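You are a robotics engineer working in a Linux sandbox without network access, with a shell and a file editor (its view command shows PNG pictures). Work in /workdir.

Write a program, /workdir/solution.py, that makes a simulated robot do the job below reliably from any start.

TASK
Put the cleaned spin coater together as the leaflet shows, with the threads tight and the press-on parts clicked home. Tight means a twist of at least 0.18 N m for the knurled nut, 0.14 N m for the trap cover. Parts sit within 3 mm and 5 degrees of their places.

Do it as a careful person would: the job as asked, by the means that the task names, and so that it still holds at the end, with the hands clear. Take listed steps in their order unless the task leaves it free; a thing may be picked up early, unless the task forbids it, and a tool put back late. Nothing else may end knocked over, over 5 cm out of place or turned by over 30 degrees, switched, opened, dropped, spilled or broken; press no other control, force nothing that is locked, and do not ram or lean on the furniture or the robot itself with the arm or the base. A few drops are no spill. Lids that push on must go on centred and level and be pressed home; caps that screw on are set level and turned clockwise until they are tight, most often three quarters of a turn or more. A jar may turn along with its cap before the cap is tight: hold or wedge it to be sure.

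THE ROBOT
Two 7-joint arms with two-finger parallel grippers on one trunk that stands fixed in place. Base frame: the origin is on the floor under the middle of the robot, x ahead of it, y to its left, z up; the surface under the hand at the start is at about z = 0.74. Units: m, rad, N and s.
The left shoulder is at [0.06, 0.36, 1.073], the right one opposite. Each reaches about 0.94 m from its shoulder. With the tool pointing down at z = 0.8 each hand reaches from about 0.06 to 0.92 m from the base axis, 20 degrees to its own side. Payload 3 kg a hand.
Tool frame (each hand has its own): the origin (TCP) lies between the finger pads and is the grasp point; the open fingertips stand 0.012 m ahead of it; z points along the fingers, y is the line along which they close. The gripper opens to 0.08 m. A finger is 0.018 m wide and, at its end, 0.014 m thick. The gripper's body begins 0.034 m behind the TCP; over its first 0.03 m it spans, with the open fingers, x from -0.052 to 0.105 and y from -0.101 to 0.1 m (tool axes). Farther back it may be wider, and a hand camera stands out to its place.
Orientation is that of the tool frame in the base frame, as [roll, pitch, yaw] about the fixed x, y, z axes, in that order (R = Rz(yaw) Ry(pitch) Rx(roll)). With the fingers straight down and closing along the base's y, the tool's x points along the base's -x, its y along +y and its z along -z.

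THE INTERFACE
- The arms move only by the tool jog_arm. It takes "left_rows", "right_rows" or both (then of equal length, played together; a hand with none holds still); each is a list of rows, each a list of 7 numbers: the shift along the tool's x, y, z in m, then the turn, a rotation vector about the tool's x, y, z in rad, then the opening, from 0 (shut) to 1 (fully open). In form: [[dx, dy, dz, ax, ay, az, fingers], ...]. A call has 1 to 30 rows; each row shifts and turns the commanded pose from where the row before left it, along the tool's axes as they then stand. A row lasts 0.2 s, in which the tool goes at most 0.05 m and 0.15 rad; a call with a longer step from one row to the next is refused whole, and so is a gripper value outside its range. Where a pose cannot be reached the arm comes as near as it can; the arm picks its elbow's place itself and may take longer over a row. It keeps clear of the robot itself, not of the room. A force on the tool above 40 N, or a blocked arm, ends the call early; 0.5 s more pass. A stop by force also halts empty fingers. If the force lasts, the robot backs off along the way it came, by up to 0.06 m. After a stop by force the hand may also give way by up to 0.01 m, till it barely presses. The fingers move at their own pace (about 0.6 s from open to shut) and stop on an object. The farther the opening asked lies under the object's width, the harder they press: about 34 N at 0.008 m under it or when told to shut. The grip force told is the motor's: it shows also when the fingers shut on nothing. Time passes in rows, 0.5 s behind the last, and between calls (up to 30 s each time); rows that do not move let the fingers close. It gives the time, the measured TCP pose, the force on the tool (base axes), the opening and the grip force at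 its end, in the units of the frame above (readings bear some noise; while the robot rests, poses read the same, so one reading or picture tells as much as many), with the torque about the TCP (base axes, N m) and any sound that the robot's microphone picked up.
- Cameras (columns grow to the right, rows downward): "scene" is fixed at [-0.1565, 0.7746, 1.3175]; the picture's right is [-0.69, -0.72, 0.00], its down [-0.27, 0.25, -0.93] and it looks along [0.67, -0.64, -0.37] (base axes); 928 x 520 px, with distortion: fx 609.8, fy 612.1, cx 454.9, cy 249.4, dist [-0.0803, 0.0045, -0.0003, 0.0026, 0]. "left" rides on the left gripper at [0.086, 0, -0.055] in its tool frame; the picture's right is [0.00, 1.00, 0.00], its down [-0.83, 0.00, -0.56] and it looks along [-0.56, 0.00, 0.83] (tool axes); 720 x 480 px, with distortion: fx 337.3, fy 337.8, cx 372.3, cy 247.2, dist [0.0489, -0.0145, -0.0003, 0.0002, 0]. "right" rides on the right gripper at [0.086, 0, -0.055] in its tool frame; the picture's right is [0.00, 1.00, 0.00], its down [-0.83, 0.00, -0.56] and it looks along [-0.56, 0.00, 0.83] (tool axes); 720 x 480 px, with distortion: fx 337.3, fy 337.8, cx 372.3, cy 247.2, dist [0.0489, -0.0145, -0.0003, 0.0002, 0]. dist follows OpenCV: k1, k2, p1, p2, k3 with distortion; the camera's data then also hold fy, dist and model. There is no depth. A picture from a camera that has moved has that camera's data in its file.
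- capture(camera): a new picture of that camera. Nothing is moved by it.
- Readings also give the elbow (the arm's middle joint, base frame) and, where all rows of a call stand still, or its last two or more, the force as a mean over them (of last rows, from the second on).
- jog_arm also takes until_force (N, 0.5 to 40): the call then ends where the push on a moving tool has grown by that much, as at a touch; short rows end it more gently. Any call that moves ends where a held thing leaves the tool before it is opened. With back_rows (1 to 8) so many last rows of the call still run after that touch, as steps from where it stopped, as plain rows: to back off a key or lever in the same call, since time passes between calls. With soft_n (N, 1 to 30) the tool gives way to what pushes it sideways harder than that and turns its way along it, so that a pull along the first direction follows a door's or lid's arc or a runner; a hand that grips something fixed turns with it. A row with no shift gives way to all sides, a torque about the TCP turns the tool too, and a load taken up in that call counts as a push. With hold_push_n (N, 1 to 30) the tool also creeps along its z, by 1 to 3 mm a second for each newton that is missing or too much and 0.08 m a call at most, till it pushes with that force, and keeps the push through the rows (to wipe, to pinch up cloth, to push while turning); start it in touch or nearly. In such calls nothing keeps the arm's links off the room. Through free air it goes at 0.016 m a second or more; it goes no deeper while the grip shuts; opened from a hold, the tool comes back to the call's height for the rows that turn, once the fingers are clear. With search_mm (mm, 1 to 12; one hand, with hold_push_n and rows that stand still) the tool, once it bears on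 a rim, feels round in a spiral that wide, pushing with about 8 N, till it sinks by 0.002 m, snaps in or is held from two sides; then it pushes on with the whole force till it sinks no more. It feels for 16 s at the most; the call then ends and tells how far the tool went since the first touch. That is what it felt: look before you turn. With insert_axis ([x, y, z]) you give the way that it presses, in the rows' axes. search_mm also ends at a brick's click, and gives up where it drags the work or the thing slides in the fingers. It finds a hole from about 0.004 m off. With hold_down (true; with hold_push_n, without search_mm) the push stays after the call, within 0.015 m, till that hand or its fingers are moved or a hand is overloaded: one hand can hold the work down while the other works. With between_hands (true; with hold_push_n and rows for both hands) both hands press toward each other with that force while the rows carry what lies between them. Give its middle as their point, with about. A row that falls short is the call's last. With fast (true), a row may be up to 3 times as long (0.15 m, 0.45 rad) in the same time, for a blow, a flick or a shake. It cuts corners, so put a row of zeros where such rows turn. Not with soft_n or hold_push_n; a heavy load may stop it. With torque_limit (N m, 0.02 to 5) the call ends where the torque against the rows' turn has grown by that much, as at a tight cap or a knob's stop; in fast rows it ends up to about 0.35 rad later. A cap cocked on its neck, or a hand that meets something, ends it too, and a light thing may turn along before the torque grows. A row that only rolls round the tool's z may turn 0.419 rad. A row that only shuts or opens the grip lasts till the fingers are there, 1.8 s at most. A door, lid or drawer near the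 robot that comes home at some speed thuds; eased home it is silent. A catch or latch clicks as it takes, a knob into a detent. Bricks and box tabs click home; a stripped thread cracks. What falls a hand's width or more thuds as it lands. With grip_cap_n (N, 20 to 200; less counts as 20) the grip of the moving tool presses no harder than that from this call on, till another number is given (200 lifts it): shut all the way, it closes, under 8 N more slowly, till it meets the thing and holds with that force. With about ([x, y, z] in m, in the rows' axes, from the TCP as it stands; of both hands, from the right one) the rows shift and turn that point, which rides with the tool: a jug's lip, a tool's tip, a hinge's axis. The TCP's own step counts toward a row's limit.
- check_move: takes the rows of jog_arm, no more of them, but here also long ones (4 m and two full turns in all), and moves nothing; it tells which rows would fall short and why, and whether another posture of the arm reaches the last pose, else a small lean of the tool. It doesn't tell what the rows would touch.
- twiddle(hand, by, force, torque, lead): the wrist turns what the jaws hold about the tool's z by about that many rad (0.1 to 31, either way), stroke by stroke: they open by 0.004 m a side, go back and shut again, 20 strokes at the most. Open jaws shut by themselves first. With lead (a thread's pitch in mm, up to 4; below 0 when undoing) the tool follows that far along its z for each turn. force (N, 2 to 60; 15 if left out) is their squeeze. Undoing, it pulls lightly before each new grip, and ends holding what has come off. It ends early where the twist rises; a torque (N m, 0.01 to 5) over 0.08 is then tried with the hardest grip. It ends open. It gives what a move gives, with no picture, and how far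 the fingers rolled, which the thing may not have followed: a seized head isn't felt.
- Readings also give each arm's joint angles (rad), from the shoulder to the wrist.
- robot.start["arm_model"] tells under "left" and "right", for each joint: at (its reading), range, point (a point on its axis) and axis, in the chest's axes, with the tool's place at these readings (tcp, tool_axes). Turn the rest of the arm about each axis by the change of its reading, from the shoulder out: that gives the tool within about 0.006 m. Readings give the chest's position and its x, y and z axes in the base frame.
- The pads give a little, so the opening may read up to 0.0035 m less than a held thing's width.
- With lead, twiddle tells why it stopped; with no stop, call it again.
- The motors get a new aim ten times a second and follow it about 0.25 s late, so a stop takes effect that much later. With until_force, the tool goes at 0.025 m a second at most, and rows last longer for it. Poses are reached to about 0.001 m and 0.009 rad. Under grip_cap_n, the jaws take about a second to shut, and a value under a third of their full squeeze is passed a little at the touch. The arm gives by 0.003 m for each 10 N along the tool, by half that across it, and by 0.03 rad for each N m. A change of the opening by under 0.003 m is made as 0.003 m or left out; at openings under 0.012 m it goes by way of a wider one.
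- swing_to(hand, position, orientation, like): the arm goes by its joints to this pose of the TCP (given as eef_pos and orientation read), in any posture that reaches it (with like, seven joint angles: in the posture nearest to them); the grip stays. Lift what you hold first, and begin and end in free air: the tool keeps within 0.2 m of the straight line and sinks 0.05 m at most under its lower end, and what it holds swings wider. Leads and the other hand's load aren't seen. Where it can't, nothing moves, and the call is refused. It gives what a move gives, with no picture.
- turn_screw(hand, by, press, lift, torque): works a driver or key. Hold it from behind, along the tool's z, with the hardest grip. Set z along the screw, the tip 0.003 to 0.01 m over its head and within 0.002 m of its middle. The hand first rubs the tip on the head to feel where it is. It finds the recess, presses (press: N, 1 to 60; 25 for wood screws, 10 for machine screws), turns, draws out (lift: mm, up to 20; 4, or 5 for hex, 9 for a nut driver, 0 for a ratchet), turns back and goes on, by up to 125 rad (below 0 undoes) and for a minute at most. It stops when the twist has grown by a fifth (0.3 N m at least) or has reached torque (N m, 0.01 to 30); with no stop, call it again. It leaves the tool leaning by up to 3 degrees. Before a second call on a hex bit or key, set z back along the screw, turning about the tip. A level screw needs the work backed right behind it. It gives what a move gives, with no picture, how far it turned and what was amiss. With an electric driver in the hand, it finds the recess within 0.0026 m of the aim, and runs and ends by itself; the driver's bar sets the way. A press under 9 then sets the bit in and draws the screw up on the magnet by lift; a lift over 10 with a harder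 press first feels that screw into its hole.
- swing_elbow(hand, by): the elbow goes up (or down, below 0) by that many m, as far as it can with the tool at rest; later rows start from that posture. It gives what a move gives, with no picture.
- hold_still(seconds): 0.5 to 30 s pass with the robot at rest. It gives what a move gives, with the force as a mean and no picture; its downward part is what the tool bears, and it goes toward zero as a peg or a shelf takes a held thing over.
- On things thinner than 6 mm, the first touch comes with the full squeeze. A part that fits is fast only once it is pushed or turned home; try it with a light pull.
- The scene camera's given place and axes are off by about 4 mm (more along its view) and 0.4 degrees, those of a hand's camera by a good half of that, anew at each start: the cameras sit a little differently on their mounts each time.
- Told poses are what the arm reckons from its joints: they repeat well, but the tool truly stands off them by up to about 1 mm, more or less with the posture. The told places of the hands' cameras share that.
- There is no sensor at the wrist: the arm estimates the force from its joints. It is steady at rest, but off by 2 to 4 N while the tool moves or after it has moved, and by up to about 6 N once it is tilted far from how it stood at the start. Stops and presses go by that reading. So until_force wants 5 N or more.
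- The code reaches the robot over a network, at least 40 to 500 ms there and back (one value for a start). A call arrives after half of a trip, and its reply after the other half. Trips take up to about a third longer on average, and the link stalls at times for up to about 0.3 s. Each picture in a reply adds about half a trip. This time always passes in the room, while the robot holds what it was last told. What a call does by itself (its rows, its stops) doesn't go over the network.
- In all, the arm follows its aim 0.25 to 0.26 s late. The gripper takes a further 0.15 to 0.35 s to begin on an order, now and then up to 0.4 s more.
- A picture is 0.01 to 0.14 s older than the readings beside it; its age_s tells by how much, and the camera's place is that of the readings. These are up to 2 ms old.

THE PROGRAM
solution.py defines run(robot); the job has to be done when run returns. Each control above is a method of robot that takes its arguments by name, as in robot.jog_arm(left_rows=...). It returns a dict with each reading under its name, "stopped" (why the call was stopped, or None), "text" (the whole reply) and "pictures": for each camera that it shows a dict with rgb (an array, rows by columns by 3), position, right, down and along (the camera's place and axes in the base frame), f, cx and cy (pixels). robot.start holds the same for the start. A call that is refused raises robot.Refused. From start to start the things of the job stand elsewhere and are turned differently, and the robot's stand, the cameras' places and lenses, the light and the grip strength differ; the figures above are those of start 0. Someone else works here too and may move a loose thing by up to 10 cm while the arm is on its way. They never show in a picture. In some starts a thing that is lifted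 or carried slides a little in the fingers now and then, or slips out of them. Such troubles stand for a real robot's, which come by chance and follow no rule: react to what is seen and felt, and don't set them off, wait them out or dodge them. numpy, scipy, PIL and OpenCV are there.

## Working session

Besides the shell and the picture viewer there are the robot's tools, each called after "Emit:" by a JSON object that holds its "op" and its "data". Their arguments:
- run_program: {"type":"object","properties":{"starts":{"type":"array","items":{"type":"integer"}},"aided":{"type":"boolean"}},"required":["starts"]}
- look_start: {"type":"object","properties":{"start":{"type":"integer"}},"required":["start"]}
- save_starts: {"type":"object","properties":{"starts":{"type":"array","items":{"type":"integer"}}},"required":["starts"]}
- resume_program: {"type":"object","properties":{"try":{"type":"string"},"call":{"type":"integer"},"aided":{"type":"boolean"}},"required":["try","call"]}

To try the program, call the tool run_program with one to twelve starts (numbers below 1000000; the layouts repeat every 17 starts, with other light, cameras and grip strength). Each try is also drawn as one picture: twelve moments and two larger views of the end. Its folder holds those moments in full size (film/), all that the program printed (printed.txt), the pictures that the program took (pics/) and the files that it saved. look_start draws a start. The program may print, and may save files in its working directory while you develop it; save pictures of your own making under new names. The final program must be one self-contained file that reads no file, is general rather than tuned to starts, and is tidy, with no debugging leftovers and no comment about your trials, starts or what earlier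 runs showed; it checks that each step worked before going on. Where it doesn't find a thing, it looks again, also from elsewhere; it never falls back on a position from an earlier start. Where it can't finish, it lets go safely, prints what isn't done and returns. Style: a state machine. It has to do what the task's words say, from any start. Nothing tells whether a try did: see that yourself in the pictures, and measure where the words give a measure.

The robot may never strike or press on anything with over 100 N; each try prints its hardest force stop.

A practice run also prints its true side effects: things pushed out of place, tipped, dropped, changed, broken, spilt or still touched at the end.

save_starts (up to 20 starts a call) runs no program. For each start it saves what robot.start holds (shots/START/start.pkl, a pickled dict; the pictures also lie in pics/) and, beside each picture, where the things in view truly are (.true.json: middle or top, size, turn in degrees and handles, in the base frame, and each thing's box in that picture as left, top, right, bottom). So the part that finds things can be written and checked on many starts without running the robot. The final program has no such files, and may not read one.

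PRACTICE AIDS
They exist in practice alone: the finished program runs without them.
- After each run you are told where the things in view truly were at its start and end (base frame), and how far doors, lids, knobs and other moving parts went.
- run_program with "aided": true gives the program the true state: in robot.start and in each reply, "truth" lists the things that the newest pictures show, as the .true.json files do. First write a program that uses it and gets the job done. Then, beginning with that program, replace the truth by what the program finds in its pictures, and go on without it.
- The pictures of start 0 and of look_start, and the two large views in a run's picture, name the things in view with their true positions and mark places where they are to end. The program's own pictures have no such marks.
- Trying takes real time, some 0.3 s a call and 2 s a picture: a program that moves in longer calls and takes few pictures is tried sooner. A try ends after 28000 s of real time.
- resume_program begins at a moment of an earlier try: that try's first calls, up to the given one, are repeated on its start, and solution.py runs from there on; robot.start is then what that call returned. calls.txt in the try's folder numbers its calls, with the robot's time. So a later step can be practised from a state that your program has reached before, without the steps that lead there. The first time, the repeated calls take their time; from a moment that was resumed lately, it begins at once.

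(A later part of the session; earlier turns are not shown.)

```bash
cd /workdir && cat src/c_catalogue.py src/d_arm.py
```

```text
# --------------------------------------------------------------------------------------
# The coater's parts and the things around them. Lengths are in mm, heights from the foot.
# --------------------------------------------------------------------------------------

def drum(radius, top, foot=0, bore=0, chamfer=0, hollow=None, rims=(), **more):
    """A cylinder or tube, with the rims that it has anyway and some more.

    `hollow` is the radius and the depth of a recess in its foot.
    """
    inner, depth = hollow or (bore, 0)
    own = [(inner, foot), (radius, foot), (radius, top - chamfer), (radius - chamfer, top), (bore, top)]
    section = own + [(bore, foot + depth), (inner, foot + depth)] * bool(hollow)
    return Turned(section, [rim for rim in sorted(set(own)) + list(rims) if rim[0] > 0], **more)


def chuck(radius, grooves):
    marks = [(middle + side, 22.2) for middle in grooves for side in (-0.5, 0.5)]
    return [drum(radius, 22, 15, marks=marks), drum(9.4, 15, hollow=(4.4, 12))]


TABLE = 0.74
DECK = 63
SPINDLE, POST, KNOB_SHAFT = (-58, 0), (47, 0), (110, -66)
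JAR_RING, TRAP, SMALL_PEG, MEDIUM_PEG = (110, -12), (110, 58), (47, -60), (47, 62)

HOUSING = [Block((-139, -89, 6), (139, 89, DECK - 0.5))]
FIXTURES = [
    drum(18, 83, DECK, at=SPINDLE, chamfer=2), drum(5.9, 95, 83, at=SPINDLE),
    drum(4, 108, 95, at=SPINDLE, chamfer=1), drum(12.9, 113, DECK, at=POST),
    Block((42, -5, 113), (52, 5, 187)), drum(4, 203.5, 187, at=POST, chamfer=1),
    drum(24, 75, DECK, bore=21, rims=[(21, DECK)], at=JAR_RING),
    drum(14.4, 71.3, DECK, at=TRAP),
    drum(2.9, 85.6, 72, at=TRAP, chamfer=0.8), drum(7, 65, DECK, at=KNOB_SHAFT),
    drum(2.9, 77, 65, at=KNOB_SHAFT, chamfer=0.8),
    drum(4, 75, DECK, at=SMALL_PEG, chamfer=1), drum(4, 75, DECK, at=MEDIUM_PEG, chamfer=1)]

LEAFLET = [Block((0, -210, 0), (1, 210, 312), lean=np.radians(29))]
LEAFLET_FOOT = [Block((0, -210, 0), (1, 210, 1))]
BESIDE_LEAFLET = [Block((0, low, 0), (1, low + 100, 1)) for low in (-320, 220)]
STAND = [Block((-54, -24, 0), (54, 24, 27))]
LINER_BOX = [Block((-90, -54.5, 0), (90, 54.5, 60))]


@dataclass(eq=False)
class Part:
    """A part, where it belongs and how it is handled."""

    name: str
    solids: list
    tint: tuple           # how much lighter than the table it looks, at least and at most, and how much redder
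    place: tuple          # in the base's frame
    mouth: float          # height of its foot over the table as it meets what takes it
    seat: float           # the same when it is home
    grips: tuple          # heights over its foot at which the fingers may take it
    width: float          # between the fingers
    host: str = None      # the part that takes it, if not the base
    rests: float = None   # height of its foot before it is pressed or screwed home
    wall: tuple = None    # radius, height and thickness of a wall that may be pinched
    clicks: bool = False
    pitch: float = 0.0
    tight: float = 0.0    # N m
    offsets: tuple = ()   # places along a bar at which it may be taken
    tube: bool = False    # both of its ends look alike

    def __post_init__(self):
        self.rests = self.rests or self.seat
        self.home = frame(np.array([*self.place, self.seat]) * MM)
        skin = Body(self.solids, np.eye(4)).skin
        outline = np.c_[np.hypot(skin[:, 0], skin[:, 1]), skin[:, 2]]
        (self.radius, self.height), self.size = outline.max(0), np.ptp(skin, axis=0).max()
        self.stances = [standing(Body(self.solids, frame(rotation=turn((0, slope, 0))))).pose
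                        for slope in ([0] if self.offsets else hull_slopes(outline))]

    def radii(self, heights):
        """Its outer radius at each of the heights."""
        radii = np.arange(0, self.radius, 0.25 * MM)
        points = np.stack(np.broadcast_arrays(radii, 0, heights[:, None]), -1).reshape(-1, 3)
        inside = np.min([solid.distance(points) for solid in self.solids], axis=0) < 0
        return (inside.reshape(-1, len(radii)) * radii).max(1)


def hull_slopes(outline):
    """The slopes, from 0 at the foot to pi at the top, of the sides on which a turned body can rest."""
    hull = cv2.convexHull(np.vstack([outline, outline * (-1, 1)]).astype(np.float32))[:, 0]
    sides = np.roll(hull, -1, 0) - hull
    return sorted({round(abs(np.arctan2(rise, run)), 3) for run, rise in sides if np.hypot(run, rise) > 6.5 * MM})


PARTS = {part.name: part for part in [
    Part("catch bowl",
         [drum(65, 42, bore=62.2, rims=[(62, 4)]), Turned([(21, 0), (63, 0), (63, 4), (21, 4)]),
          drum(21.8, 18, 4, bore=18.5)],
         (0.34, 0.34, 0.05), SPINDLE, 83, 62, (19,), 43.6, wall=(63.6, 40, 2.8)),
    Part("spindle guard", [drum(26, 12, bore=6.5, chamfer=2, hollow=(23, 8))],
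         (0.4, 0.75, -0.15), SPINDLE, 87, 75.3, (14,), 52),
    Part("large chuck", chuck(25, (7.5, 14.9, 21.2)),
         (-2, -0.6, 0.04), SPINDLE, 108, 95.6, (22,), 50, rests=97.3, clicks=True),
    Part("fragment adapter", [drum(28.8, 10, bore=2.5, hollow=(25.6, 6), marks=[(4.3, 10.7), (5.9, 10.7)])],
         (0.3, 0.6, -0.07), SPINDLE, 118, 111.6, (13.5,), 57.6, host="large chuck"),
    Part("splash ring",
         [Turned([(58, 0), (61.5, 0), (61.5, 7), (67, 7), (67, 10), (62, 10), (45.5, 26), (45.5, 39),
                  (42, 39), (42, 23), (58, 7)], [(67, 7), (67, 10), (45.5, 26), (45.5, 39), (42, 38.5)])],
         (0.1, 0.1, 0.02), SPINDLE, 104, 97.8, (), 0, host="catch bowl", wall=(43.75, 41.5, 3.5)),
    Part("lid",
         [drum(46.9, 9.5, 6, bore=8), Turned([(38, 0), (41.5, 0), (41.5, 6), (38, 6)]),
          drum(15, 26.5, 10, bore=8)],
         (-0.84, -0.84, 0.1), SPINDLE, 137, 131, (24,), 30, host="splash ring"),
    Part("speed knob", [drum(11.7, 17.6, hollow=(3.4, 12))],
         (-0.6, -0.43, 0.94), KNOB_SHAFT, 77, 64.5, (16, 20), 23.4, rests=65.8, clicks=True),
    Part("waste jar",
         [Turned([(0, 0), (19, 0), (20, 1), (20, 34), (14, 40), (14, 50), (0, 50)],
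                 [(19.3, 0), (20, 15.3), (20, 29), (20, 34), (14, 50)])],
         (-0.47, 0, 0.4), JAR_RING, 75, 62.8, (32, 36), 40),
    Part("bronze element", [drum(9, 24, bore=3.4)],
         (-0.7, -0.25, 0.35), TRAP, 86, 71, (20, 25), 18, tube=True),
    Part("vent cap", [drum(18, 12, hollow=(14.5, 8)), drum(3, 18, 12)],
         (0.35, 0.7, -0.1), JAR_RING, 113, 104.5, (13.5,), 36, host="waste jar", rests=105.7, clicks=True),
    Part("trap cover", [drum(18.5, 42, hollow=(15, 39))],
         (0, 0.55, -0.09), TRAP, 72, 63, (38,), 37, rests=67.5, pitch=1.5, tight=0.14),
    Part("small chuck", [drum(7.5, 22, hollow=(4.4, 12), marks=[(r, 22.2) for r in (1.7, 2.7, 4, 5, 5.9)])],
         (-1.8, -0.6, 0.02), SMALL_PEG, 75, 63, (21, 26), 15),
    Part("medium chuck", chuck(16, (4.8, 9.55, 13.55)),
         (-1.8, -0.3, 0.05), MEDIUM_PEG, 75, 63, (22, 26), 32),
    Part("post sleeve", [drum(12.5, 58, bore=7.8)],
         (-0.4, 0.4, -0.02), POST, 187, 113, (60,), 25, tube=True),
    Part("dispense arm", [Block((-119, -14, 0), (14, 14, 16), [(0, 5.3, True), (-105, 4.3, False)])],
         (-1.4, -1.4, 0.13), POST, 203.5, 171, (14,), 28, offsets=(-8, -24, -44, -64, -84, -104)),
    Part("knurled nut", [drum(13.3, 16, 7.5, bore=4), drum(9, 7.5, bore=4)],
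         (0.1, 0.4, 0.03), POST, 203.5, 187, (15,), 26.6, rests=194.5, pitch=1.25, tight=0.18),
    Part("syringe filter", [drum(3.7, 27), drum(15.1, 34, 27), drum(7.1, 44, 35, bore=3.4)],
         (0.4, 0.5, 0.02), SPINDLE, 187, 160, (37.5,), 30, host="dispense arm"),
    Part("resist syringe",
         [Turned([(0, 0), (2.7, 0), (2.7, 8), (11, 12), (11, 73.6), (0, 73.6)],
                 [(2.7, 0), (11, 12), (11, 73.6)],
                 [(11, h + side) for h in (23.5, 33.5, 43.5, 53.5) for side in (-0.4, 0.4)])],
         (-0.5, -0.4, 0.6), SPINDLE, 205, 197, (45, 58, 32, 66), 22, host="syringe filter", rests=199, clicks=True),
    Part("syringe head", [drum(14.5, 14.7, hollow=(11.4, 8)), drum(3, 22.2, 15.5)],
         (-1.8, -0.55, 0.08), SPINDLE, 271, 263, (13.5,), 29, host="resist syringe", rests=269, clicks=True)]}


# --------------------------------------------------------------------------------------
# Arms
# --------------------------------------------------------------------------------------

FULL_OPENING, NARROWEST = 0.08, 0.0125
SLACK, RELEASE = 0.010, 0.006
DOWN = np.diag([-1.0, 1.0, -1.0])
GAZE = np.array([-0.56, 0, 0.83])   # the way that a hand's camera looks, in the tool frame


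class Setback(Exception):
    """A step did not go as planned."""


def tool_axes(yaw, tilt=0.0):
    """Fingers down. At yaw 0 the camera is toward the robot; a tilt raises the camera."""
    return turn(yaw * UP) @ turn((0, tilt, 0)) @ DOWN


def back(pose, distance):
    """The tool's pose drawn back along its fingers."""
    return pose @ frame((0, 0, -distance))


def lean_and_yaw(axes):
    """Splits the tool's axes into a lean from straight down and a roll about the fingers."""
    lean = turn_onto(-UP, axes[:, 2])
    return turn_vector(lean), heading(lean.T @ axes @ DOWN)


def slab(xs, ys, zs, spacing=6):
    sides = [np.linspace(low, high, int(abs(high - low) / spacing) + 2 if high != low else 1)
             for low, high in (xs, ys, zs)]
    return np.stack(np.meshgrid(*sides), -1).reshape(-1, 3) * MM


PALM = np.vstack([
    slab((-20, 20), (-102, 102), (-34, -34)), slab((-22, 22), (-102, 102), (-70, -70), 11),
    slab((-52, -30), (-15, 15), (-40, -40)), slab((78, 107), (-13, 13), (-44, -44)),
    slab((20, 107), (-10, 10), (-68, -68)), slab((-22, 22), (-102, 102), (-105, -105), 11),
    *(circle(r * MM, z * MM * UP)[0] for r, z in ((32, -95), (44, -110), (44, -125), (70, -135),
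                                                  (90, -140), (90, -200)))])
HAND_SOLIDS = [Block((-21, -102, -115), (21, 102, -34)), Block((-52, -15, -83), (-30, 15, -40)),
               Block((78, -13, -80), (107, 13, -44)), Block((20, -10, -80), (107, 10, -68)),
               drum(44, -95, -135), drum(90, -135, -320)]
PAD = slab((-9, 9), (0, 0), (-6, 12), 1)


def finger_points(opening):
    half = opening / 2 / MM
    finger = np.vstack([slab((-wide, wide), (half, half + thick), (z, z), 4) for z, wide, thick
                        in ((12, 9, 14), (2, 9, 16.5), (-6, 9.5, 19), (-14, 10, 21.5), (-24, 10, 26))])
    return np.vstack([finger, finger * (1, -1, 1)])


def hand_points(opening):
    """Points on the hand's surface in the tool frame."""
    return np.vstack([PALM, finger_points(opening)])


def hand_body(pose, opening):
    """The hand with the wrist behind it, as something in the way."""
    half = opening / 2 / MM
    fingers = [Block((-wide, min(sides), low), (wide, max(sides), high))
               for wide, thick, low, high in ((9, 17, -6, 12), (10, 27, -34, -6))
               for sides in ((half, half + thick), (-half, -half - thick))]
    return Body(HAND_SOLIDS + fingers, pose)


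class Linkage:
    """An arm's joints, to tell beforehand which poses it reaches."""

    MARGINS = (0.2, 0.15, 0.2, 0.58, 0.2, 0.12, 0.25), (-0.2, -0.15, -0.2, -0.07, -0.2, -0.12, -0.25)

    def __init__(self, model, chest):
        self.rest = np.array(model["at"])
        self.low, self.high = np.array(model["range"]).T + self.MARGINS
        self.pivots = carry(chest, model["point"])
        self.axes = unit(np.array(model["axis"]) @ chest[:3, :3].T)
        self.tool = chest @ frame(model["tcp"], np.transpose(model["tool_axes"]))

    def forward(self, joints):
        """Tool position and axes, and the joints' pivots and axes, for rows of angles."""
        spin, shift = np.tile(np.eye(3), (len(joints), 1, 1)), np.zeros((len(joints), 3))
        pivots, axes = [], []
        for pivot, axis, angle in zip(self.pivots, self.axes, (joints - self.rest).T):
            pivots.append(spin @ pivot + shift)
            axes.append(spin @ axis)
            spin = spin @ Rotation.from_rotvec(angle[:, None] * axis).as_matrix()
            shift = pivots[-1] - spin @ pivot
        return (spin @ self.tool[:3, 3] + shift, spin @ self.tool[:3, :3],
                np.stack(pivots, 1), np.stack(axes, 1))

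    def poses(self, joints):
        return list(map(frame, *self.forward(joints)[:2]))

    def solve(self, poses, seeds):
        """Joint angles near the seeds, and whether they reach the poses well inside the stops."""
        joints = np.clip(seeds, self.low, self.high)
        for _ in range(40):
            position, spin, pivots, axes = self.forward(joints)
            error = np.c_[poses[:, :3, 3] - position,
                          0.3 * turn_vector(poses[:, :3, :3] @ spin.transpose(0, 2, 1))]
            slope = np.concatenate([np.cross(axes, position[:, None] - pivots), 0.3 * axes], 2)
            normal = slope.transpose(0, 2, 1) @ slope + 4e-4 * np.eye(6)
            step = (slope @ np.linalg.solve(normal, error[..., None]))[..., 0]
            step /= np.maximum(1, np.abs(step).max(1, keepdims=True) / 0.3)
            joints = np.clip(joints + step, self.low, self.high)
        return joints, np.linalg.norm(error, axis=1) < 0.5 * MM


class Arm:
    """One arm with its gripper."""

    STEP, TURN = 0.045, 0.14

    def __init__(self, robot, hand, reading):
        self.robot, self.hand = robot, hand
        self.side = 1 if hand == "left" else -1
        self.reading = reading   # the latest one, shared by both arms
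        chest = frame(reading["chest position"], np.transpose(reading["chest axes"]))
        self.linkage = Linkage(reading["arm_model"][hand], chest)
        self.asked = FULL_OPENING
        self.mount = np.eye(4)
        self.heard = ""

    def told(self, name):
        return np.array(self.reading[f"{self.hand}_{name}"], float)

    @property
    def pose(self):
        axes = Rotation.from_euler("xyz", self.told("orientation")).as_matrix()
        return frame(self.told("eef_pos"), axes)

    @property
    def opening(self):
        return float(self.told("opening"))

    def postures(self, poses, seeds=None):
        """Elbow-up joint angles for the poses, and whether each is in reach."""
        if seeds is None:
            seeds = []
            for pose in poses:
                x, y, _ = pose[:3, 3] - self.linkage.pivots[0]
                bearing = self.side * np.arctan2(y, x)
                roll = self.side * lean_and_yaw(pose[:3, :3])[1] - bearing
                seeds.append((-bearing, 0.3, 0, 1.9, 0, 1.3, wrap(roll + np.pi / 4) - np.pi / 4))
        return self.linkage.solve(np.array(poses), np.array(seeds))

    def rows(self, poses, step):
        rows, here = [], self.pose
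        for goal in poses:
            change = inverse(here) @ goal
            shift, spin = change[:3, 3], turn_vector(change[:3, :3])
            count = int(max(np.linalg.norm(shift) / step, np.linalg.norm(spin) / self.TURN)) + 1
            rows += [[*(shift @ turn(spin * i / count) / count), *(spin / count)] for i in range(count)]
            here = goal
        return rows

    def call(self, control, **arguments):
        """Calls one of the robot's controls; tells why it was stopped, if it was."""
        reply = control(**arguments)
        self.reading.update(reply)
        self.heard += reply.get("heard") or ""
        return reply.get("stopped")

    def play(self, rows, **options):
        """Runs the rows; tells why they were stopped, if they were."""
        rows = [[*map(float, row), self.asked / FULL_OPENING] for row in rows]
        for first in range(0, len(rows), 30):
            if stopped := self.call(self.robot.jog_arm, **{f"{self.hand}_rows": rows[first:first + 30]}, **options):
                return stopped
        return None

    def move(self, *poses, step=STEP):
        """Goes through free air."""
        self.check(self.play(self.rows(poses, step) + [np.zeros(6)]), poses[-1])

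    def nudge(self, goal):
        """Goes gently toward the goal, as far as that can be done."""
        self.play(self.rows([goal], 0.02), until_force=25)

    def swing(self, goal, posture):
        """Goes through free air, all joints in step.

        It does so in legs that are nearly straight, which leave the robot no other way to choose.
        """
        start = self.told("joint angles")
        for legs in range(int(np.abs(posture - start).max() / 2) + 1, 13):
            joints = np.linspace(start, posture, 2 * legs + 1)
            poses = np.array(self.linkage.poses(joints))
            places = poses[:, :3, 3]
            if np.linalg.norm(places[1::2] - (places[:-1:2] + places[2::2]) / 2, axis=1).max() < 0.025:
                break
        for middle, pose, angles in zip(poses[1::2], [*poses[2:-1:2], goal], joints[2::2]):
            try:
                self.check(self.call(self.robot.swing_to, hand=self.hand, position=pose[:3, 3].tolist(),
                                     orientation=roll_pitch_yaw(pose), like=angles.tolist()), pose)
            except self.robot.Refused:
                self.move(middle, pose)

    def check(self, stopped, goal):
        miss = inverse(goal) @ self.pose
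        if stopped:
            raise Setback(stopped)
        if np.linalg.norm(miss[:3, 3]) > 8 * MM or np.linalg.norm(turn_vector(miss[:3, :3])) > 0.05:
            raise Setback("the arm fell short")

    def feel(self, shift, force=8.0, step=5 * MM):
        """Shifts the tool slowly; tells whether it met something on the way."""
        goal = shifted(self.pose, shift)
        met = bool(self.play(self.rows([goal], step), until_force=force))
        short = (inverse(self.pose) @ goal)[:3, 3]
        if not met and np.linalg.norm(short) > 1.2 * MM:
            self.play([(*-short, 0, 0, 0)])
            return True
        return met

    def close_in(self, goal):
        """Brings the open fingers to the goal along their own axis, feeling over the last of the way."""
        self.move(back(goal, 0.03), step=0.02)
        self.feel((goal - self.pose)[:3, 3])
        if np.linalg.norm((goal - self.pose)[:3, 3]) > 3.5 * MM:
            raise Setback("something is in the fingers' way")

    def press(self, force, depth):
        """Pushes straight down, ever harder, till a click is heard or the tool has sunk by `depth`.

        It gives way to what pushes it sideways, which would jam a part.
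        """
        idle, start, asked = self.told("ft_force"), self.pose, np.zeros(3)
        while "snap" not in self.heard and asked[2] > -0.035 and (start - self.pose)[2, 3] < depth:
            load = self.told("ft_force") - idle
            if load[2] > force:
                break
            step = 0.15 * MM * (load * (1, 1, 0) - np.clip(force + 3 - load[2], 10, 28) * UP)
            asked += step
            if self.play([(*step @ start[:3, :3], 0, 0, 0)]):
                return
        self.play([(*((self.pose - start)[:3, 3] - asked) @ start[:3, :3], 0, 0, 0)])

    def search(self, force):
        """Feels round for the way in, pressing straight down."""
        down = (-UP @ self.pose[:3, :3]).tolist()
        self.play(np.zeros((10, 6)), hold_push_n=force, search_mm=4, insert_axis=down)

    def roll(self, angle, pace=0.4, **options):
        """Turns about the fingers; tells why it was stopped, if it was, and how far it got."""
        count, before = int(np.ceil(abs(angle) / pace - 1e-6)), self.pose
        stopped = self.play([(0, 0, 0, 0, 0, angle / count)] * count, **options)
        return stopped, angle / 2 + wrap(heading(inverse(before) @ self.pose) - angle / 2)

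    def ask_opening(self, width):
        """Sets the opening that the fingers take with the next move."""
        self.asked = float(np.clip(width, NARROWEST, FULL_OPENING))

    def open(self, width):
        self.ask_opening(width)
        self.play([np.zeros(6)])

    def shut(self):
        self.asked = 0.0
        self.play([np.zeros(6)])

    def grips(self, width):
        return self.asked == 0 and max(width - 5 * MM, 1.2 * MM) < self.opening < width + 2.5 * MM

    def look(self):
        self.call(self.robot.capture, camera=self.hand)
        return View(self.reading["pictures"][self.hand], self)
```

```bash
cd /workdir && cat src/e_vision.py src/f_finder.py
```

```text
# --------------------------------------------------------------------------------------
# Pictures, and models held against their edges
# --------------------------------------------------------------------------------------

class Layer:
    """An image of real values, kept as whole numbers to spare memory."""

    def __init__(self, values, kind=np.int16):
        self.step = np.float32(max(np.abs(values).max(), 1e-6) / np.iinfo(kind).max)
        self.steps = np.rint(values / self.step).astype(kind)

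    @property
    def values(self):
        return self.steps * self.step

    def at(self, pixels):
        """Its values at any array of pixel positions."""
        flat, depth = np.asarray(pixels, np.float32).reshape(-1, 2), self.steps.shape[2:]
        rows = np.pad(flat, ((0, -len(flat) % 512 + 512), (0, 0))).reshape(-1, 512, 2)
        steps = cv2.remap(self.steps, rows, None, cv2.INTER_LINEAR)
        return steps.reshape(-1, *depth)[:len(flat)].reshape(pixels.shape[:-1] + depth) * self.step


def edge_field(image, floor):
    """Per pixel the direction of the edge as (cos, sin) of twice its angle, up to 1 long."""
    across, down = (cv2.Sobel(image, -1, *order, scale=1 / 8) for order in ((1, 0), (0, 1)))
    xx, yy, xy = (cv2.GaussianBlur(cv2.transform(a * b, np.ones((1, 3))), (0, 0), 0.6)
                  for a, b in ((across, across), (down, down), (across, down)))
    strength = np.sqrt(xx + yy) + 1e-6
    return np.dstack([yy - xx, -2 * xy]) / (strength * (strength + floor))[..., None]


def doubled(directions):
    x, y = np.moveaxis(unit(directions), -1, 0)
    return np.stack([x * x - y * y, 2 * x * y], -1)


def finger_hulls(opening):
    """Corners of convex pieces that cover the fingers, in the tool frame."""
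    half = opening / 2 / MM
    levels = [[(x, half + y, z) for x in (-wide, wide) for y in span] for z, wide, span
              in ((12.5, 9.5, (-0.3, 14.5)), (-6.5, 9.5, (-0.3, 18)), (-36, 12, (4, 40)))]
    return [np.array(low + high) * (1, side, 1) * MM
            for low, high in zip(levels, levels[1:]) for side in (-1, 1)]


class View:
    """A picture from a hand's camera, freed of distortion."""

    def __init__(self, picture, arm):
        self.arm = arm
        self.lens = np.array([[picture["f"], 0, picture["cx"]],
                              [0, picture.get("fy", picture["f"]), picture["cy"]], [0, 0, 1]])
        axes = np.transpose([picture["right"], picture["down"], picture["along"]])
        self.told = frame(picture["position"], Rotation.from_matrix(axes).as_matrix())
        self.tool = arm.pose
        rgb = np.asarray(picture["rgb"], np.float32)
        self.size = rgb.shape[1::-1]
        source, _ = cv2.initUndistortRectifyMap(self.lens, np.array(picture.get("dist", np.zeros(5))),
                                                None, self.lens, self.size, cv2.CV_32FC2)
        image = cv2.GaussianBlur(cv2.remap(rgb, source, None, cv2.INTER_CUBIC), (0, 0), 0.6)
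        self.grain = 3 + 2 * float(np.median(np.linalg.norm(np.diff(image, axis=1), axis=2)))
        usable = ((source > 0) & (source < np.array(self.size) - 1)).all(2).astype(np.uint8)
        for hull in finger_hulls(arm.opening):
            corners = self.project(carry(self.tool, hull))
            cv2.fillConvexPoly(usable, cv2.convexHull(np.rint(corners).astype(np.int32)), 0)
        usable = cv2.erode(usable, np.ones((5, 5)), borderValue=0)
        self.image, self.usable = Layer(image), Layer(usable, np.uint8)
        self.field = Layer(edge_field(image, self.grain) * usable[..., None])

    @property
    def pose(self):
        return self.told @ self.arm.mount

    @property
    def eye(self):
        return self.pose[:3, 3]

    def pixels(self, seen):
        """Pixel positions of points given in the camera's frame."""
        return seen @ self.lens[:2].T / np.maximum(seen[..., 2:], 5 * MM)

    def project(self, points):
        return self.pixels(carry(inverse(self.pose), points))

    def shows(self, points, others=()):
        """Which of the points lie in the picture with nothing in front of them."""
        shown = self.usable.at(self.project(points)) > 0.99
        shown &= carry(inverse(self.pose), points)[:, 2] > 0.01
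        for body in others:
            shown[shown] = ~body.hides(points[shown], self.eye)
        return shown

    def tint(self, body):
        """How much lighter and how much redder than its surroundings the body looks."""
        pixels = self.project(body.edges(self.eye)[0])
        middle = (pixels.min(0) + pixels.max(0)) / 2
        inside, around = np.zeros((2, *self.size[::-1]), np.uint8)
        cv2.fillConvexPoly(inside, cv2.convexHull(np.rint(0.8 * pixels + 0.2 * middle).astype(np.int32)), 1)
        cv2.circle(around, np.rint(middle).astype(int), int(1.5 * np.abs(pixels - middle).max() + 25), 1, -1)
        own, other = (np.median(self.image.steps[mask > 0], axis=0) * self.image.step + 2
                      for mask in (inside, around - inside))
        red, green, _ = np.log(np.maximum(own, 1) / np.maximum(other, 1))
        return green, red - green


class Sight:
    """The edges of some bodies that one view shows."""

    def __init__(self, view, bodies, others=()):
        self.view = view
        points, tangents = joined([body.edges(view.eye) for body in bodies])
        shown = view.shows(points, [*bodies, *others])
        self.points, self.tangents = points[shown], tangents[shown]

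    def trace(self, motions):
        """The edges' pixels and directions after one motion of the bodies, or each of many."""
        seen = np.swapaxes(inverse(self.view.pose) @ motions, -1, -2)
        pixels, ahead = (self.view.pixels(points @ seen[..., :3, :3] + seen[..., 3:, :3])
                         for points in (self.points, self.points + 0.1 * MM * self.tangents))
        return pixels, ahead - pixels

    def agreement(self, motions):
        """For each motion, how much the picture bears the edges out, summed over their points."""
        sums = []
        for some in np.array_split(motions, len(motions) * len(self.points) // 60000 + 1):
            pixels, directions = self.trace(some)
            aligned = (self.view.field.at(pixels) * doubled(directions)).sum(-1)
            sums.append(np.maximum(aligned, -0.1).sum(-1))
        return np.concatenate(sums)

    def matches(self, motion, reach):
        """For each point the picture's edge nearby: its pixel, its normal and a weight."""
        pixels, directions = self.trace(motion)
        normals = unit(directions)[:, ::-1] * (1, -1)
        steps = np.arange(-reach - 0.75, reach + 0.76, 0.25)
        strip = self.view.image.at(pixels[:, None] + steps[:, None] * normals[:, None])
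        slope = np.linalg.norm(strip[:, 4:] - strip[:, :-4], axis=2)
        before, here, after = slope[:, :-2], slope[:, 1:-1], slope[:, 2:]
        offsets = steps[3:-3] + 0.125 * (after - before) / np.maximum(2 * here - before - after, 1e-3)
        merit = here / (here + self.view.grain) * ((here >= before) & (here > after))
        best = np.arange(len(pixels)), (merit * np.exp(-0.5 * (steps[3:-3] / reach) ** 2)).argmax(1)
        found = pixels + np.clip(offsets[best], -reach, reach)[:, None] * normals
        aligned = (self.view.field.at(found) * doubled(directions)).sum(1)
        return found, normals, np.maximum(aligned, 0) * (merit[best] > 0)


def support(sights, motion=np.eye(4)):
    """The share of the visible edges that the pictures bear out."""
    count = sum(len(sight.points) for sight in sights)
    return sum(sight.agreement(motion[None])[0] for sight in sights) / max(count, 30)


def fit(sights, motion, spreads, reaches=(2.5, 1.5, 1.25)):
    """Adjusts some values until the edges lie on those in the pictures.

    motion(values, sight) moves the sight's edges; `spreads` tells how far each value may be
    expected to lie from zero.
    """
    scaled = np.zeros(len(spreads))
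    for reach in reaches if sights else ():
        matches = [sight.matches(motion(scaled * spreads, sight), reach) for sight in sights]
        trust = np.concatenate([weight for _, _, weight in matches])

        def misses(trial):
            return np.concatenate([((sight.trace(motion(trial * spreads, sight))[0] - found) * normals).sum(1)
                                   for sight, (found, normals, _) in zip(sights, matches)])

        miss = misses(scaled)
        slope = np.transpose([(misses(scaled + 0.01 * row) - miss) / 0.01 for row in np.eye(len(scaled))])
        step = np.zeros_like(scaled)
        for _ in range(8):
            weighted = slope.T * trust / (1 + ((miss + slope @ step) / (0.4 * reach)) ** 2)
            step = -np.linalg.solve(weighted @ slope + 4 * np.eye(len(step)), weighted @ miss + 4 * scaled)
        scaled = scaled + step
    return scaled * spreads


def about(pivot, changes):
    """The motions that shift along and turn about the pivot's axes by six values each."""
    motions = np.tile(np.eye(4), (*changes.shape[:-1], 1, 1))
    motions[..., :3, :3] = Rotation.from_rotvec(changes[..., 3:]).as_matrix()
    motions[..., :3, 3] = changes[..., :3]
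    return pivot @ motions @ inverse(pivot)


def freedom(x=0.0, y=0.0, z=0.0, roll=0.0, pitch=0.0, yaw=0.0):
    """Six values for `about`, of shifts in mm and turns in degrees."""
    return np.r_[np.array([x, y, z]) * MM, np.radians([roll, pitch, yaw])]


def sights_of(views, bodies, others=()):
    return [sight for sight in (Sight(view, bodies, others) for view in views) if len(sight.points) > 5]


def trials(sights, pivot, spans):
    """Motions about the pivot that cover the spans finely enough for these sights."""
    pace = min(np.linalg.norm(sight.view.eye - pivot[:3, 3]) for sight in sights) / 170
    lever = max(np.linalg.norm(sight.points - pivot[:3, 3], axis=1).mean() for sight in sights)
    counts = np.minimum(np.ceil(spans * np.repeat([1, lever], 3) / pace), 14).astype(int)
    grid = itertools.product(*(np.linspace(-span, span, 2 * n + 1) for span, n in zip(spans, counts)))
    return about(pivot, np.array(list(grid)))


def evidence(sights, motions):
    """For each motion, what speaks for the edges: those borne out count for it, the others against."""
    return sum(sight.agreement(motions) - 0.3 * len(sight.points) for sight in sights)


def settle(views, bodies, others, spreads, spans=None, pivot=None):
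    """The motion that brings the bodies onto their edges in the views, and its support.

    All motions within `spans` are tried first; the best one is then refined.
    """
    pivot = frame(bodies[0].centre) if pivot is None else pivot
    sights, rough = sights_of(views, bodies, others), np.eye(4)
    if sights and spans is not None:
        motions = trials(sights, pivot, spans)
        rough = motions[evidence(sights, motions).argmax()]
        pivot = rough @ pivot
        sights = sights_of(views, [body.moved(rough) for body in bodies], others)
    fine = about(pivot, fit(sights, lambda change, _: about(pivot, change), spreads))
    return fine @ rough, support(sights, fine)


def fit_camera(arm, views, body):
    """Finds how the arm's camera really sits from its views of a known body."""
    spreads = np.r_[freedom(3, 3, 0.1, yaw=1), freedom(2, 2, 3, 0.25, 0.25, 0.25)]
    for _ in range(2):
        pivot = frame(body.centre)
        values = fit(sights_of(views, [body]),
                     lambda trial, sight: inverse(about(sight.view.pose, trial[6:])) @ about(pivot, trial[:6]),
                     spreads, (6, 4, 2.5, 1.5, 1.25))
        arm.mount = arm.mount @ about(np.eye(4), values[6:])
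        body = body.moved(about(pivot, values[:6]))
    return body, support(sights_of(views, [body]))


# --------------------------------------------------------------------------------------
# Finding things on the table
# --------------------------------------------------------------------------------------

ROUGHLY = freedom(5, 5, yaw=3)


def level_edges(view, known=()):
    """Per pixel, weighted: the edge's direction were it level (angle doubled), its strength, and 1.

    Known bodies are left out.
    """
    usable = view.usable.steps.copy()
    for body in known:
        for solid in body.solids:
            seen = carry(inverse(view.pose) @ body.pose, solid.skin)
            if (ahead := seen[:, 2] > 0.01).any():
                outline = cv2.convexHull(np.rint(view.pixels(seen[ahead])).astype(np.int32))
                cv2.polylines(cv2.fillConvexPoly(usable, outline, 0), [outline], True, 0, 7)
    pixels = np.dstack([*np.meshgrid(*map(np.arange, view.size)), np.ones(view.size[::-1])]).astype(np.float32)
    field = view.field.values
    angle, strength = np.arctan2(field[..., 1], field[..., 0]) / 2, np.linalg.norm(field, axis=2)
    normal = np.dstack([-np.sin(angle), np.cos(angle)])
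    across = cv2.transform(np.dstack([normal, -(normal * pixels[..., :2]).sum(2)]), view.pose[:2, :3] @ view.lens.T)
    rays = unit(cv2.transform(pixels, view.pose[:3, :3] @ np.linalg.inv(view.lens)))
    weight = (usable > 0) * np.clip((-rays[..., 2] - 0.35) / 0.4, 0, 1)
    layer = np.dstack([-doubled(across) * strength[..., None], strength ** 2, np.ones_like(strength)])
    return Layer(layer * weight[..., None], np.int8)


class Sweep:
    """The edges of many views laid over one another on level planes.

    An edge shows sharply on the plane at its own height and washes out on all others.
    """

    CELL, LEVEL = 1.25 * MM, 2 * MM
    CORNER, SIZE = np.array([0.1, -0.9]), (896, 1536)

    def __init__(self, views, known=()):
        self.layers = [(view, level_edges(view, known)) for view in views]
        self.levels = {}

    def plane(self, height):
        """The mean of the views' layers on the plane at this height over the table."""
        to_room = np.array([[self.CELL, 0, self.CORNER[0]], [0, self.CELL, self.CORNER[1]],
                            [0, 0, TABLE + height], [0, 0, 1]])
        total = np.zeros((*self.SIZE[::-1], 4), np.float32)
        for view, layer in self.layers:
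            total += cv2.warpPerspective(layer.values, view.lens @ inverse(view.pose)[:3] @ to_room, self.SIZE,
                                         flags=cv2.INTER_LINEAR | cv2.WARP_INVERSE_MAP)
        return total[..., :3] / (total[..., 3:] + 0.5)

    def spectrum(self, level, shrink):
        if (level, shrink) not in self.levels:
            mean = cv2.resize(self.plane(level * self.LEVEL), None, None, 1 / shrink, 1 / shrink,
                              cv2.INTER_AREA)
            self.levels[level, shrink] = Layer(mean[..., :2], np.int8)
        return fft.fft2(self.levels[level, shrink].values.view(np.complex64)[..., 0])

    def scores(self, edges, yaw, shrink):
        """For every place of their origin, how well these level edges are borne out."""
        points, tangents = (vectors @ turn(yaw * UP).T for vectors in edges)
        cells = np.rint(points[:, :2] / (self.CELL * shrink)).astype(int)
        levels = np.rint(points[:, 2] / self.LEVEL).astype(int)
        directions = doubled(tangents[:, :2]) @ (1, 1j) / len(points)
        total = 0
        for level in np.unique(levels):
            spectrum, here = self.spectrum(level, shrink), levels == level
            kernel = np.zeros_like(spectrum)
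            np.add.at(kernel, (cells[here, 1], cells[here, 0]), directions[here])
            spectrum *= fft.fft2(kernel, overwrite_x=True).conj()
            total += spectrum
        return fft.ifft2(total).real

    def spot(self, solids, sweep_angle=0.0, count=8, absent=()):
        """The likeliest places of solids that stand on the table, turned within `sweep_angle`.

        The edges of the solids in `absent` count against a place.
        """
        body, eye = Body(solids, np.eye(4)), 100 * UP
        points, tangents = body.edges(eye)
        keep = (np.abs(tangents[:, 2]) < 0.3) & ~body.hides(points, eye)
        radius = np.linalg.norm(points[keep, :2], axis=1).max()
        shrink = 1 if not sweep_angle else 2 if radius < 0.125 else 4
        best, best_yaw = -np.inf, np.float32(0)
        for yaw in np.arange(0, sweep_angle + 1e-6, 1.5 * self.CELL * shrink / radius):
            score = self.scores((points[keep], tangents[keep]), yaw, shrink)
            for solid in absent:
                score -= 0.6 * np.maximum(self.scores(solid.rims, yaw, shrink), 0)
            best, best_yaw = np.maximum(score, best), np.where(score > best, np.float32(yaw), best_yaw)
        return [Body(solids, upright(*place, TABLE, best_yaw[index]))
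                for place, index in self.peaks(best, max(radius / 3, 12 * MM), count)]

    def strays(self, size, last, count):
        """The places in reach where edges crowd as on a thing of that size, near its last place first."""
        crowding = cv2.GaussianBlur(self.plane(10 * MM)[..., 2], (0, 0), max(size / 4, 6 * MM) / self.CELL)
        places = self.CORNER + self.CELL * np.dstack(np.meshgrid(*map(np.arange, self.SIZE))).astype(np.float32)
        crowding = np.maximum(crowding - np.median(crowding[in_reach(places)]), 0) * in_reach(places)
        if last is not None:
            crowding /= np.maximum(np.linalg.norm(places - last[:2], axis=2) / 0.12, 1) ** 1.5
        return [np.array([*place, TABLE]) for place, _ in self.peaks(crowding, max(size / 2, 18 * MM), count)]

    def peaks(self, scores, apart, count):
        """The places and the indices of the highest scores that lie so far apart."""
        cell = self.CELL * self.SIZE[1] / len(scores)
        scores = scores * (scores >= cv2.dilate(scores, np.ones((5, 5))))
        for _ in range(count):
            row, column = np.unravel_index(scores.argmax(), scores.shape)
            yield self.CORNER + cell * np.array([column, row]) + (cell - self.CELL) / 2, (row, column)
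            cv2.circle(scores, (int(column), int(row)), int(apart / cell), 0, -1)


def showing(views, points, others, most):
    """The nearest views that show enough of the points."""
    return sorted((view for view in views if view.shows(points, others).mean() > 0.2),
                  key=lambda view: np.linalg.norm(view.eye - points.mean(0)))[:most]


def examine(views, body, others, spans=None, most=5):
    """The body fitted to the nearest views that show it, its support, and those views."""
    views = showing(views, body.skin, others, most)
    spreads = freedom(3, 3) if spans is None else freedom(3, 3, 3, yaw=2) * (spans > 0)
    motion, share = settle(views, [body], others, spreads, spans, upright(*body.centre, heading(body.pose)))
    return body.moved(motion), share, views


def likeliest(views, bodies, others, least, spans=ROUGHLY, most=6):
    """Of some guesses the one that the views bear out best, if that is well enough."""
    examined = [examine(views, body, others, spans, most) for body in bodies
                if not any(overlap(body, other) for other in others)]
    body, share, _ = max(examined, key=lambda found: found[1], default=(None, 0, []))
    return body if share > least else None


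def find_base(views, sweep):
    guesses = sweep.spot(HOUSING + [solid for solid in FIXTURES if solid.reach > 15 * MM], 2 * np.pi, 3)
    return likeliest(views, [Body(HOUSING + FIXTURES, guess.pose) for guess in guesses], [], 0.3)


def find_surroundings(views, sweep, base):
    """The things on the table that are no parts of the coater."""
    sheets = [Body(LEAFLET, edge.pose @ upright(0, 0, 0, yaw)) for yaw in (0, np.pi)
              for edge in sweep.spot(LEAFLET_FOOT, np.pi, 3, BESIDE_LEAFLET)]
    found = [likeliest(views, sheets, [base], 0.55, freedom(5, 45, yaw=1), 12),
             likeliest(views, sweep.spot(STAND, np.pi, 4), [base], 0.5),
             likeliest(views, sweep.spot(LINER_BOX, np.pi), [base], 0.5)]
    return [body for body in found if body is not None]


def likeness(part, body, share, views):
    """The body's support in the views, less something if it has not the part's colour."""
    if not views:
        return 0.0
    light, red = np.median([view.tint(body) for view in views], axis=0)
    off = np.array([light - np.clip(light, *part.tint[:2]), red - part.tint[2]]) / (0.45, 0.2)
    return share - min(0.1 * off @ off, 0.4)


def find_upright(views, sweep, parts, bench):
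    """Gives each part the free place that suits its shape and colour best, large ones first."""
    offers, others = [], bench.obstacles()
    for part in parts:
        guesses = sweep.spot(part.solids, 2 * np.pi, 4) if part.offsets else sweep.spot(part.solids, count=12)
        if part.offsets:
            guesses += [body.moved(about(frame(body.centre), freedom(yaw=180))) for body in guesses]
        for guess in (body for body in guesses if in_reach(body.centre)):
            body, share, seen = examine(views, guess, others, ROUGHLY if part.offsets else None)
            if share > 0.3 and (merit := likeness(part, body, share, seen)) > 0.3:
                offers.append((merit + 0.25 * np.log(part.radius), part.name, body))
    found = {}
    for _, name, body in sorted(offers, key=lambda offer: -offer[0]):
        if name not in found and not any(overlap(body, other) for other in [bench.base, *found.values()]):
            raised = any(overlap(body, other) for other in others if other.solids is STAND)
            found[name] = examine(views, body, others, freedom(5, 5, 12))[0] if raised else body
    return found


def likelier(views, bodies, others):
    """Of some fitted guesses the one that explains most edges and supposes fewest that do not show."""
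    sights = [sights_of(views, [body], others) for body in bodies]
    shares = np.array([support(its) for its in sights])
    counts = np.array([sum(len(sight.points) for sight in its) for its in sights])
    best = np.argmax(counts * (shares - 0.7 * shares.max()))
    return bodies[best], shares[best]


def end_for_end(part, body):
    middle = frame(carry(body.pose, part.height / 2 * UP), squared(body.pose)[:3, :3])
    return body.moved(about(middle, freedom(pitch=180)))


def find_resting(views, part, spot, others, span):
    """The part as it most likely rests within `span` mm of a spot, on any of its sides; and its likeness."""
    views, fitted = showing(views, circle(12 * MM, spot + 10 * MM * UP)[0], others, 4), []
    for stance in part.stances:
        turning = bool(part.offsets) or lies(stance)
        spans, guesses = freedom(span, span, yaw=10 * turning), []
        for yaw in np.radians(np.arange(0, 360, 20 if turning else 360)):
            body = Body(part.solids, upright(*spot, yaw) @ stance)
            if sights := sights_of(views, [body], others):
                motions = trials(sights, frame(spot), spans)
                scores = evidence(sights, motions)
                guesses.append((scores.max(), body.moved(motions[scores.argmax()])))
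        for _, guess in sorted(guesses, key=lambda guess: -guess[0])[:3]:
            motion, share = settle(views, [guess], others, freedom(3, 3, 0.5, yaw=4 * turning))
            body = guess.moved(motion)
            fitted.append((evidence(sights_of(views, [body], others), np.eye(4)[None]), body, share))
    _, body, share = max(fitted, key=lambda found: found[0], default=(0, None, 0))
    return body, likeness(part, body, share, views) if fitted else 0.0


def find_leads(views, parts, lost, bench):
    """The places where these parts may rest, as (part, spot), the likeliest first.

    `lost` tells for some of them where they were last.
    """
    leads, others = [], bench.obstacles()
    sweep = Sweep(views, others) if parts else None
    for part in parts:
        last = lost.get(part.name)
        spots = sweep.strays(part.size, last, 6) + [last] * (last is not None)
        if part.radius > 0.04:
            spots += [body.ground for body in sweep.spot(part.solids, 2 * np.pi * bool(part.offsets), 2)]
        for spot in spots:
            body, merit = find_resting(views, part, spot, others, 6 + part.size / MM / 8)
            if merit > 0.15:
                leads.append((merit, part, np.r_[body.ground[:2], spot[2]]))
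    return [lead[1:] for lead in sorted(leads, key=lambda lead: -lead[0])]


def in_reach(places):
    x, y = places[..., 0], places[..., 1]
    return (x > 0.2) & (np.hypot(x - 0.06, np.abs(y) - 0.36) < 0.88)


def lies(pose):
    """Whether a part at this pose is neither upright nor upside down."""
    return abs(pose[2, 2]) < 0.97


def stands(pose):
    return pose[2, 2] > 0 and not lies(pose)


def squared(pose):
    """The pose of a turned part; if that lies on its side, rolled till its y is level."""
    along = pose[:3, 2]
    across = unit(np.cross(along, UP))
    return frame(pose[:3, 3], np.transpose([np.cross(across, along), across, along])) if lies(pose) else pose


def overlap(first, second):
    """Whether two bodies share ground, seen from above."""
    hulls = [cv2.convexHull(body.skin[:, :2].astype(np.float32) / MM) for body in (first, second)]
    return cv2.intersectConvexConvex(*hulls)[0] > 20
```

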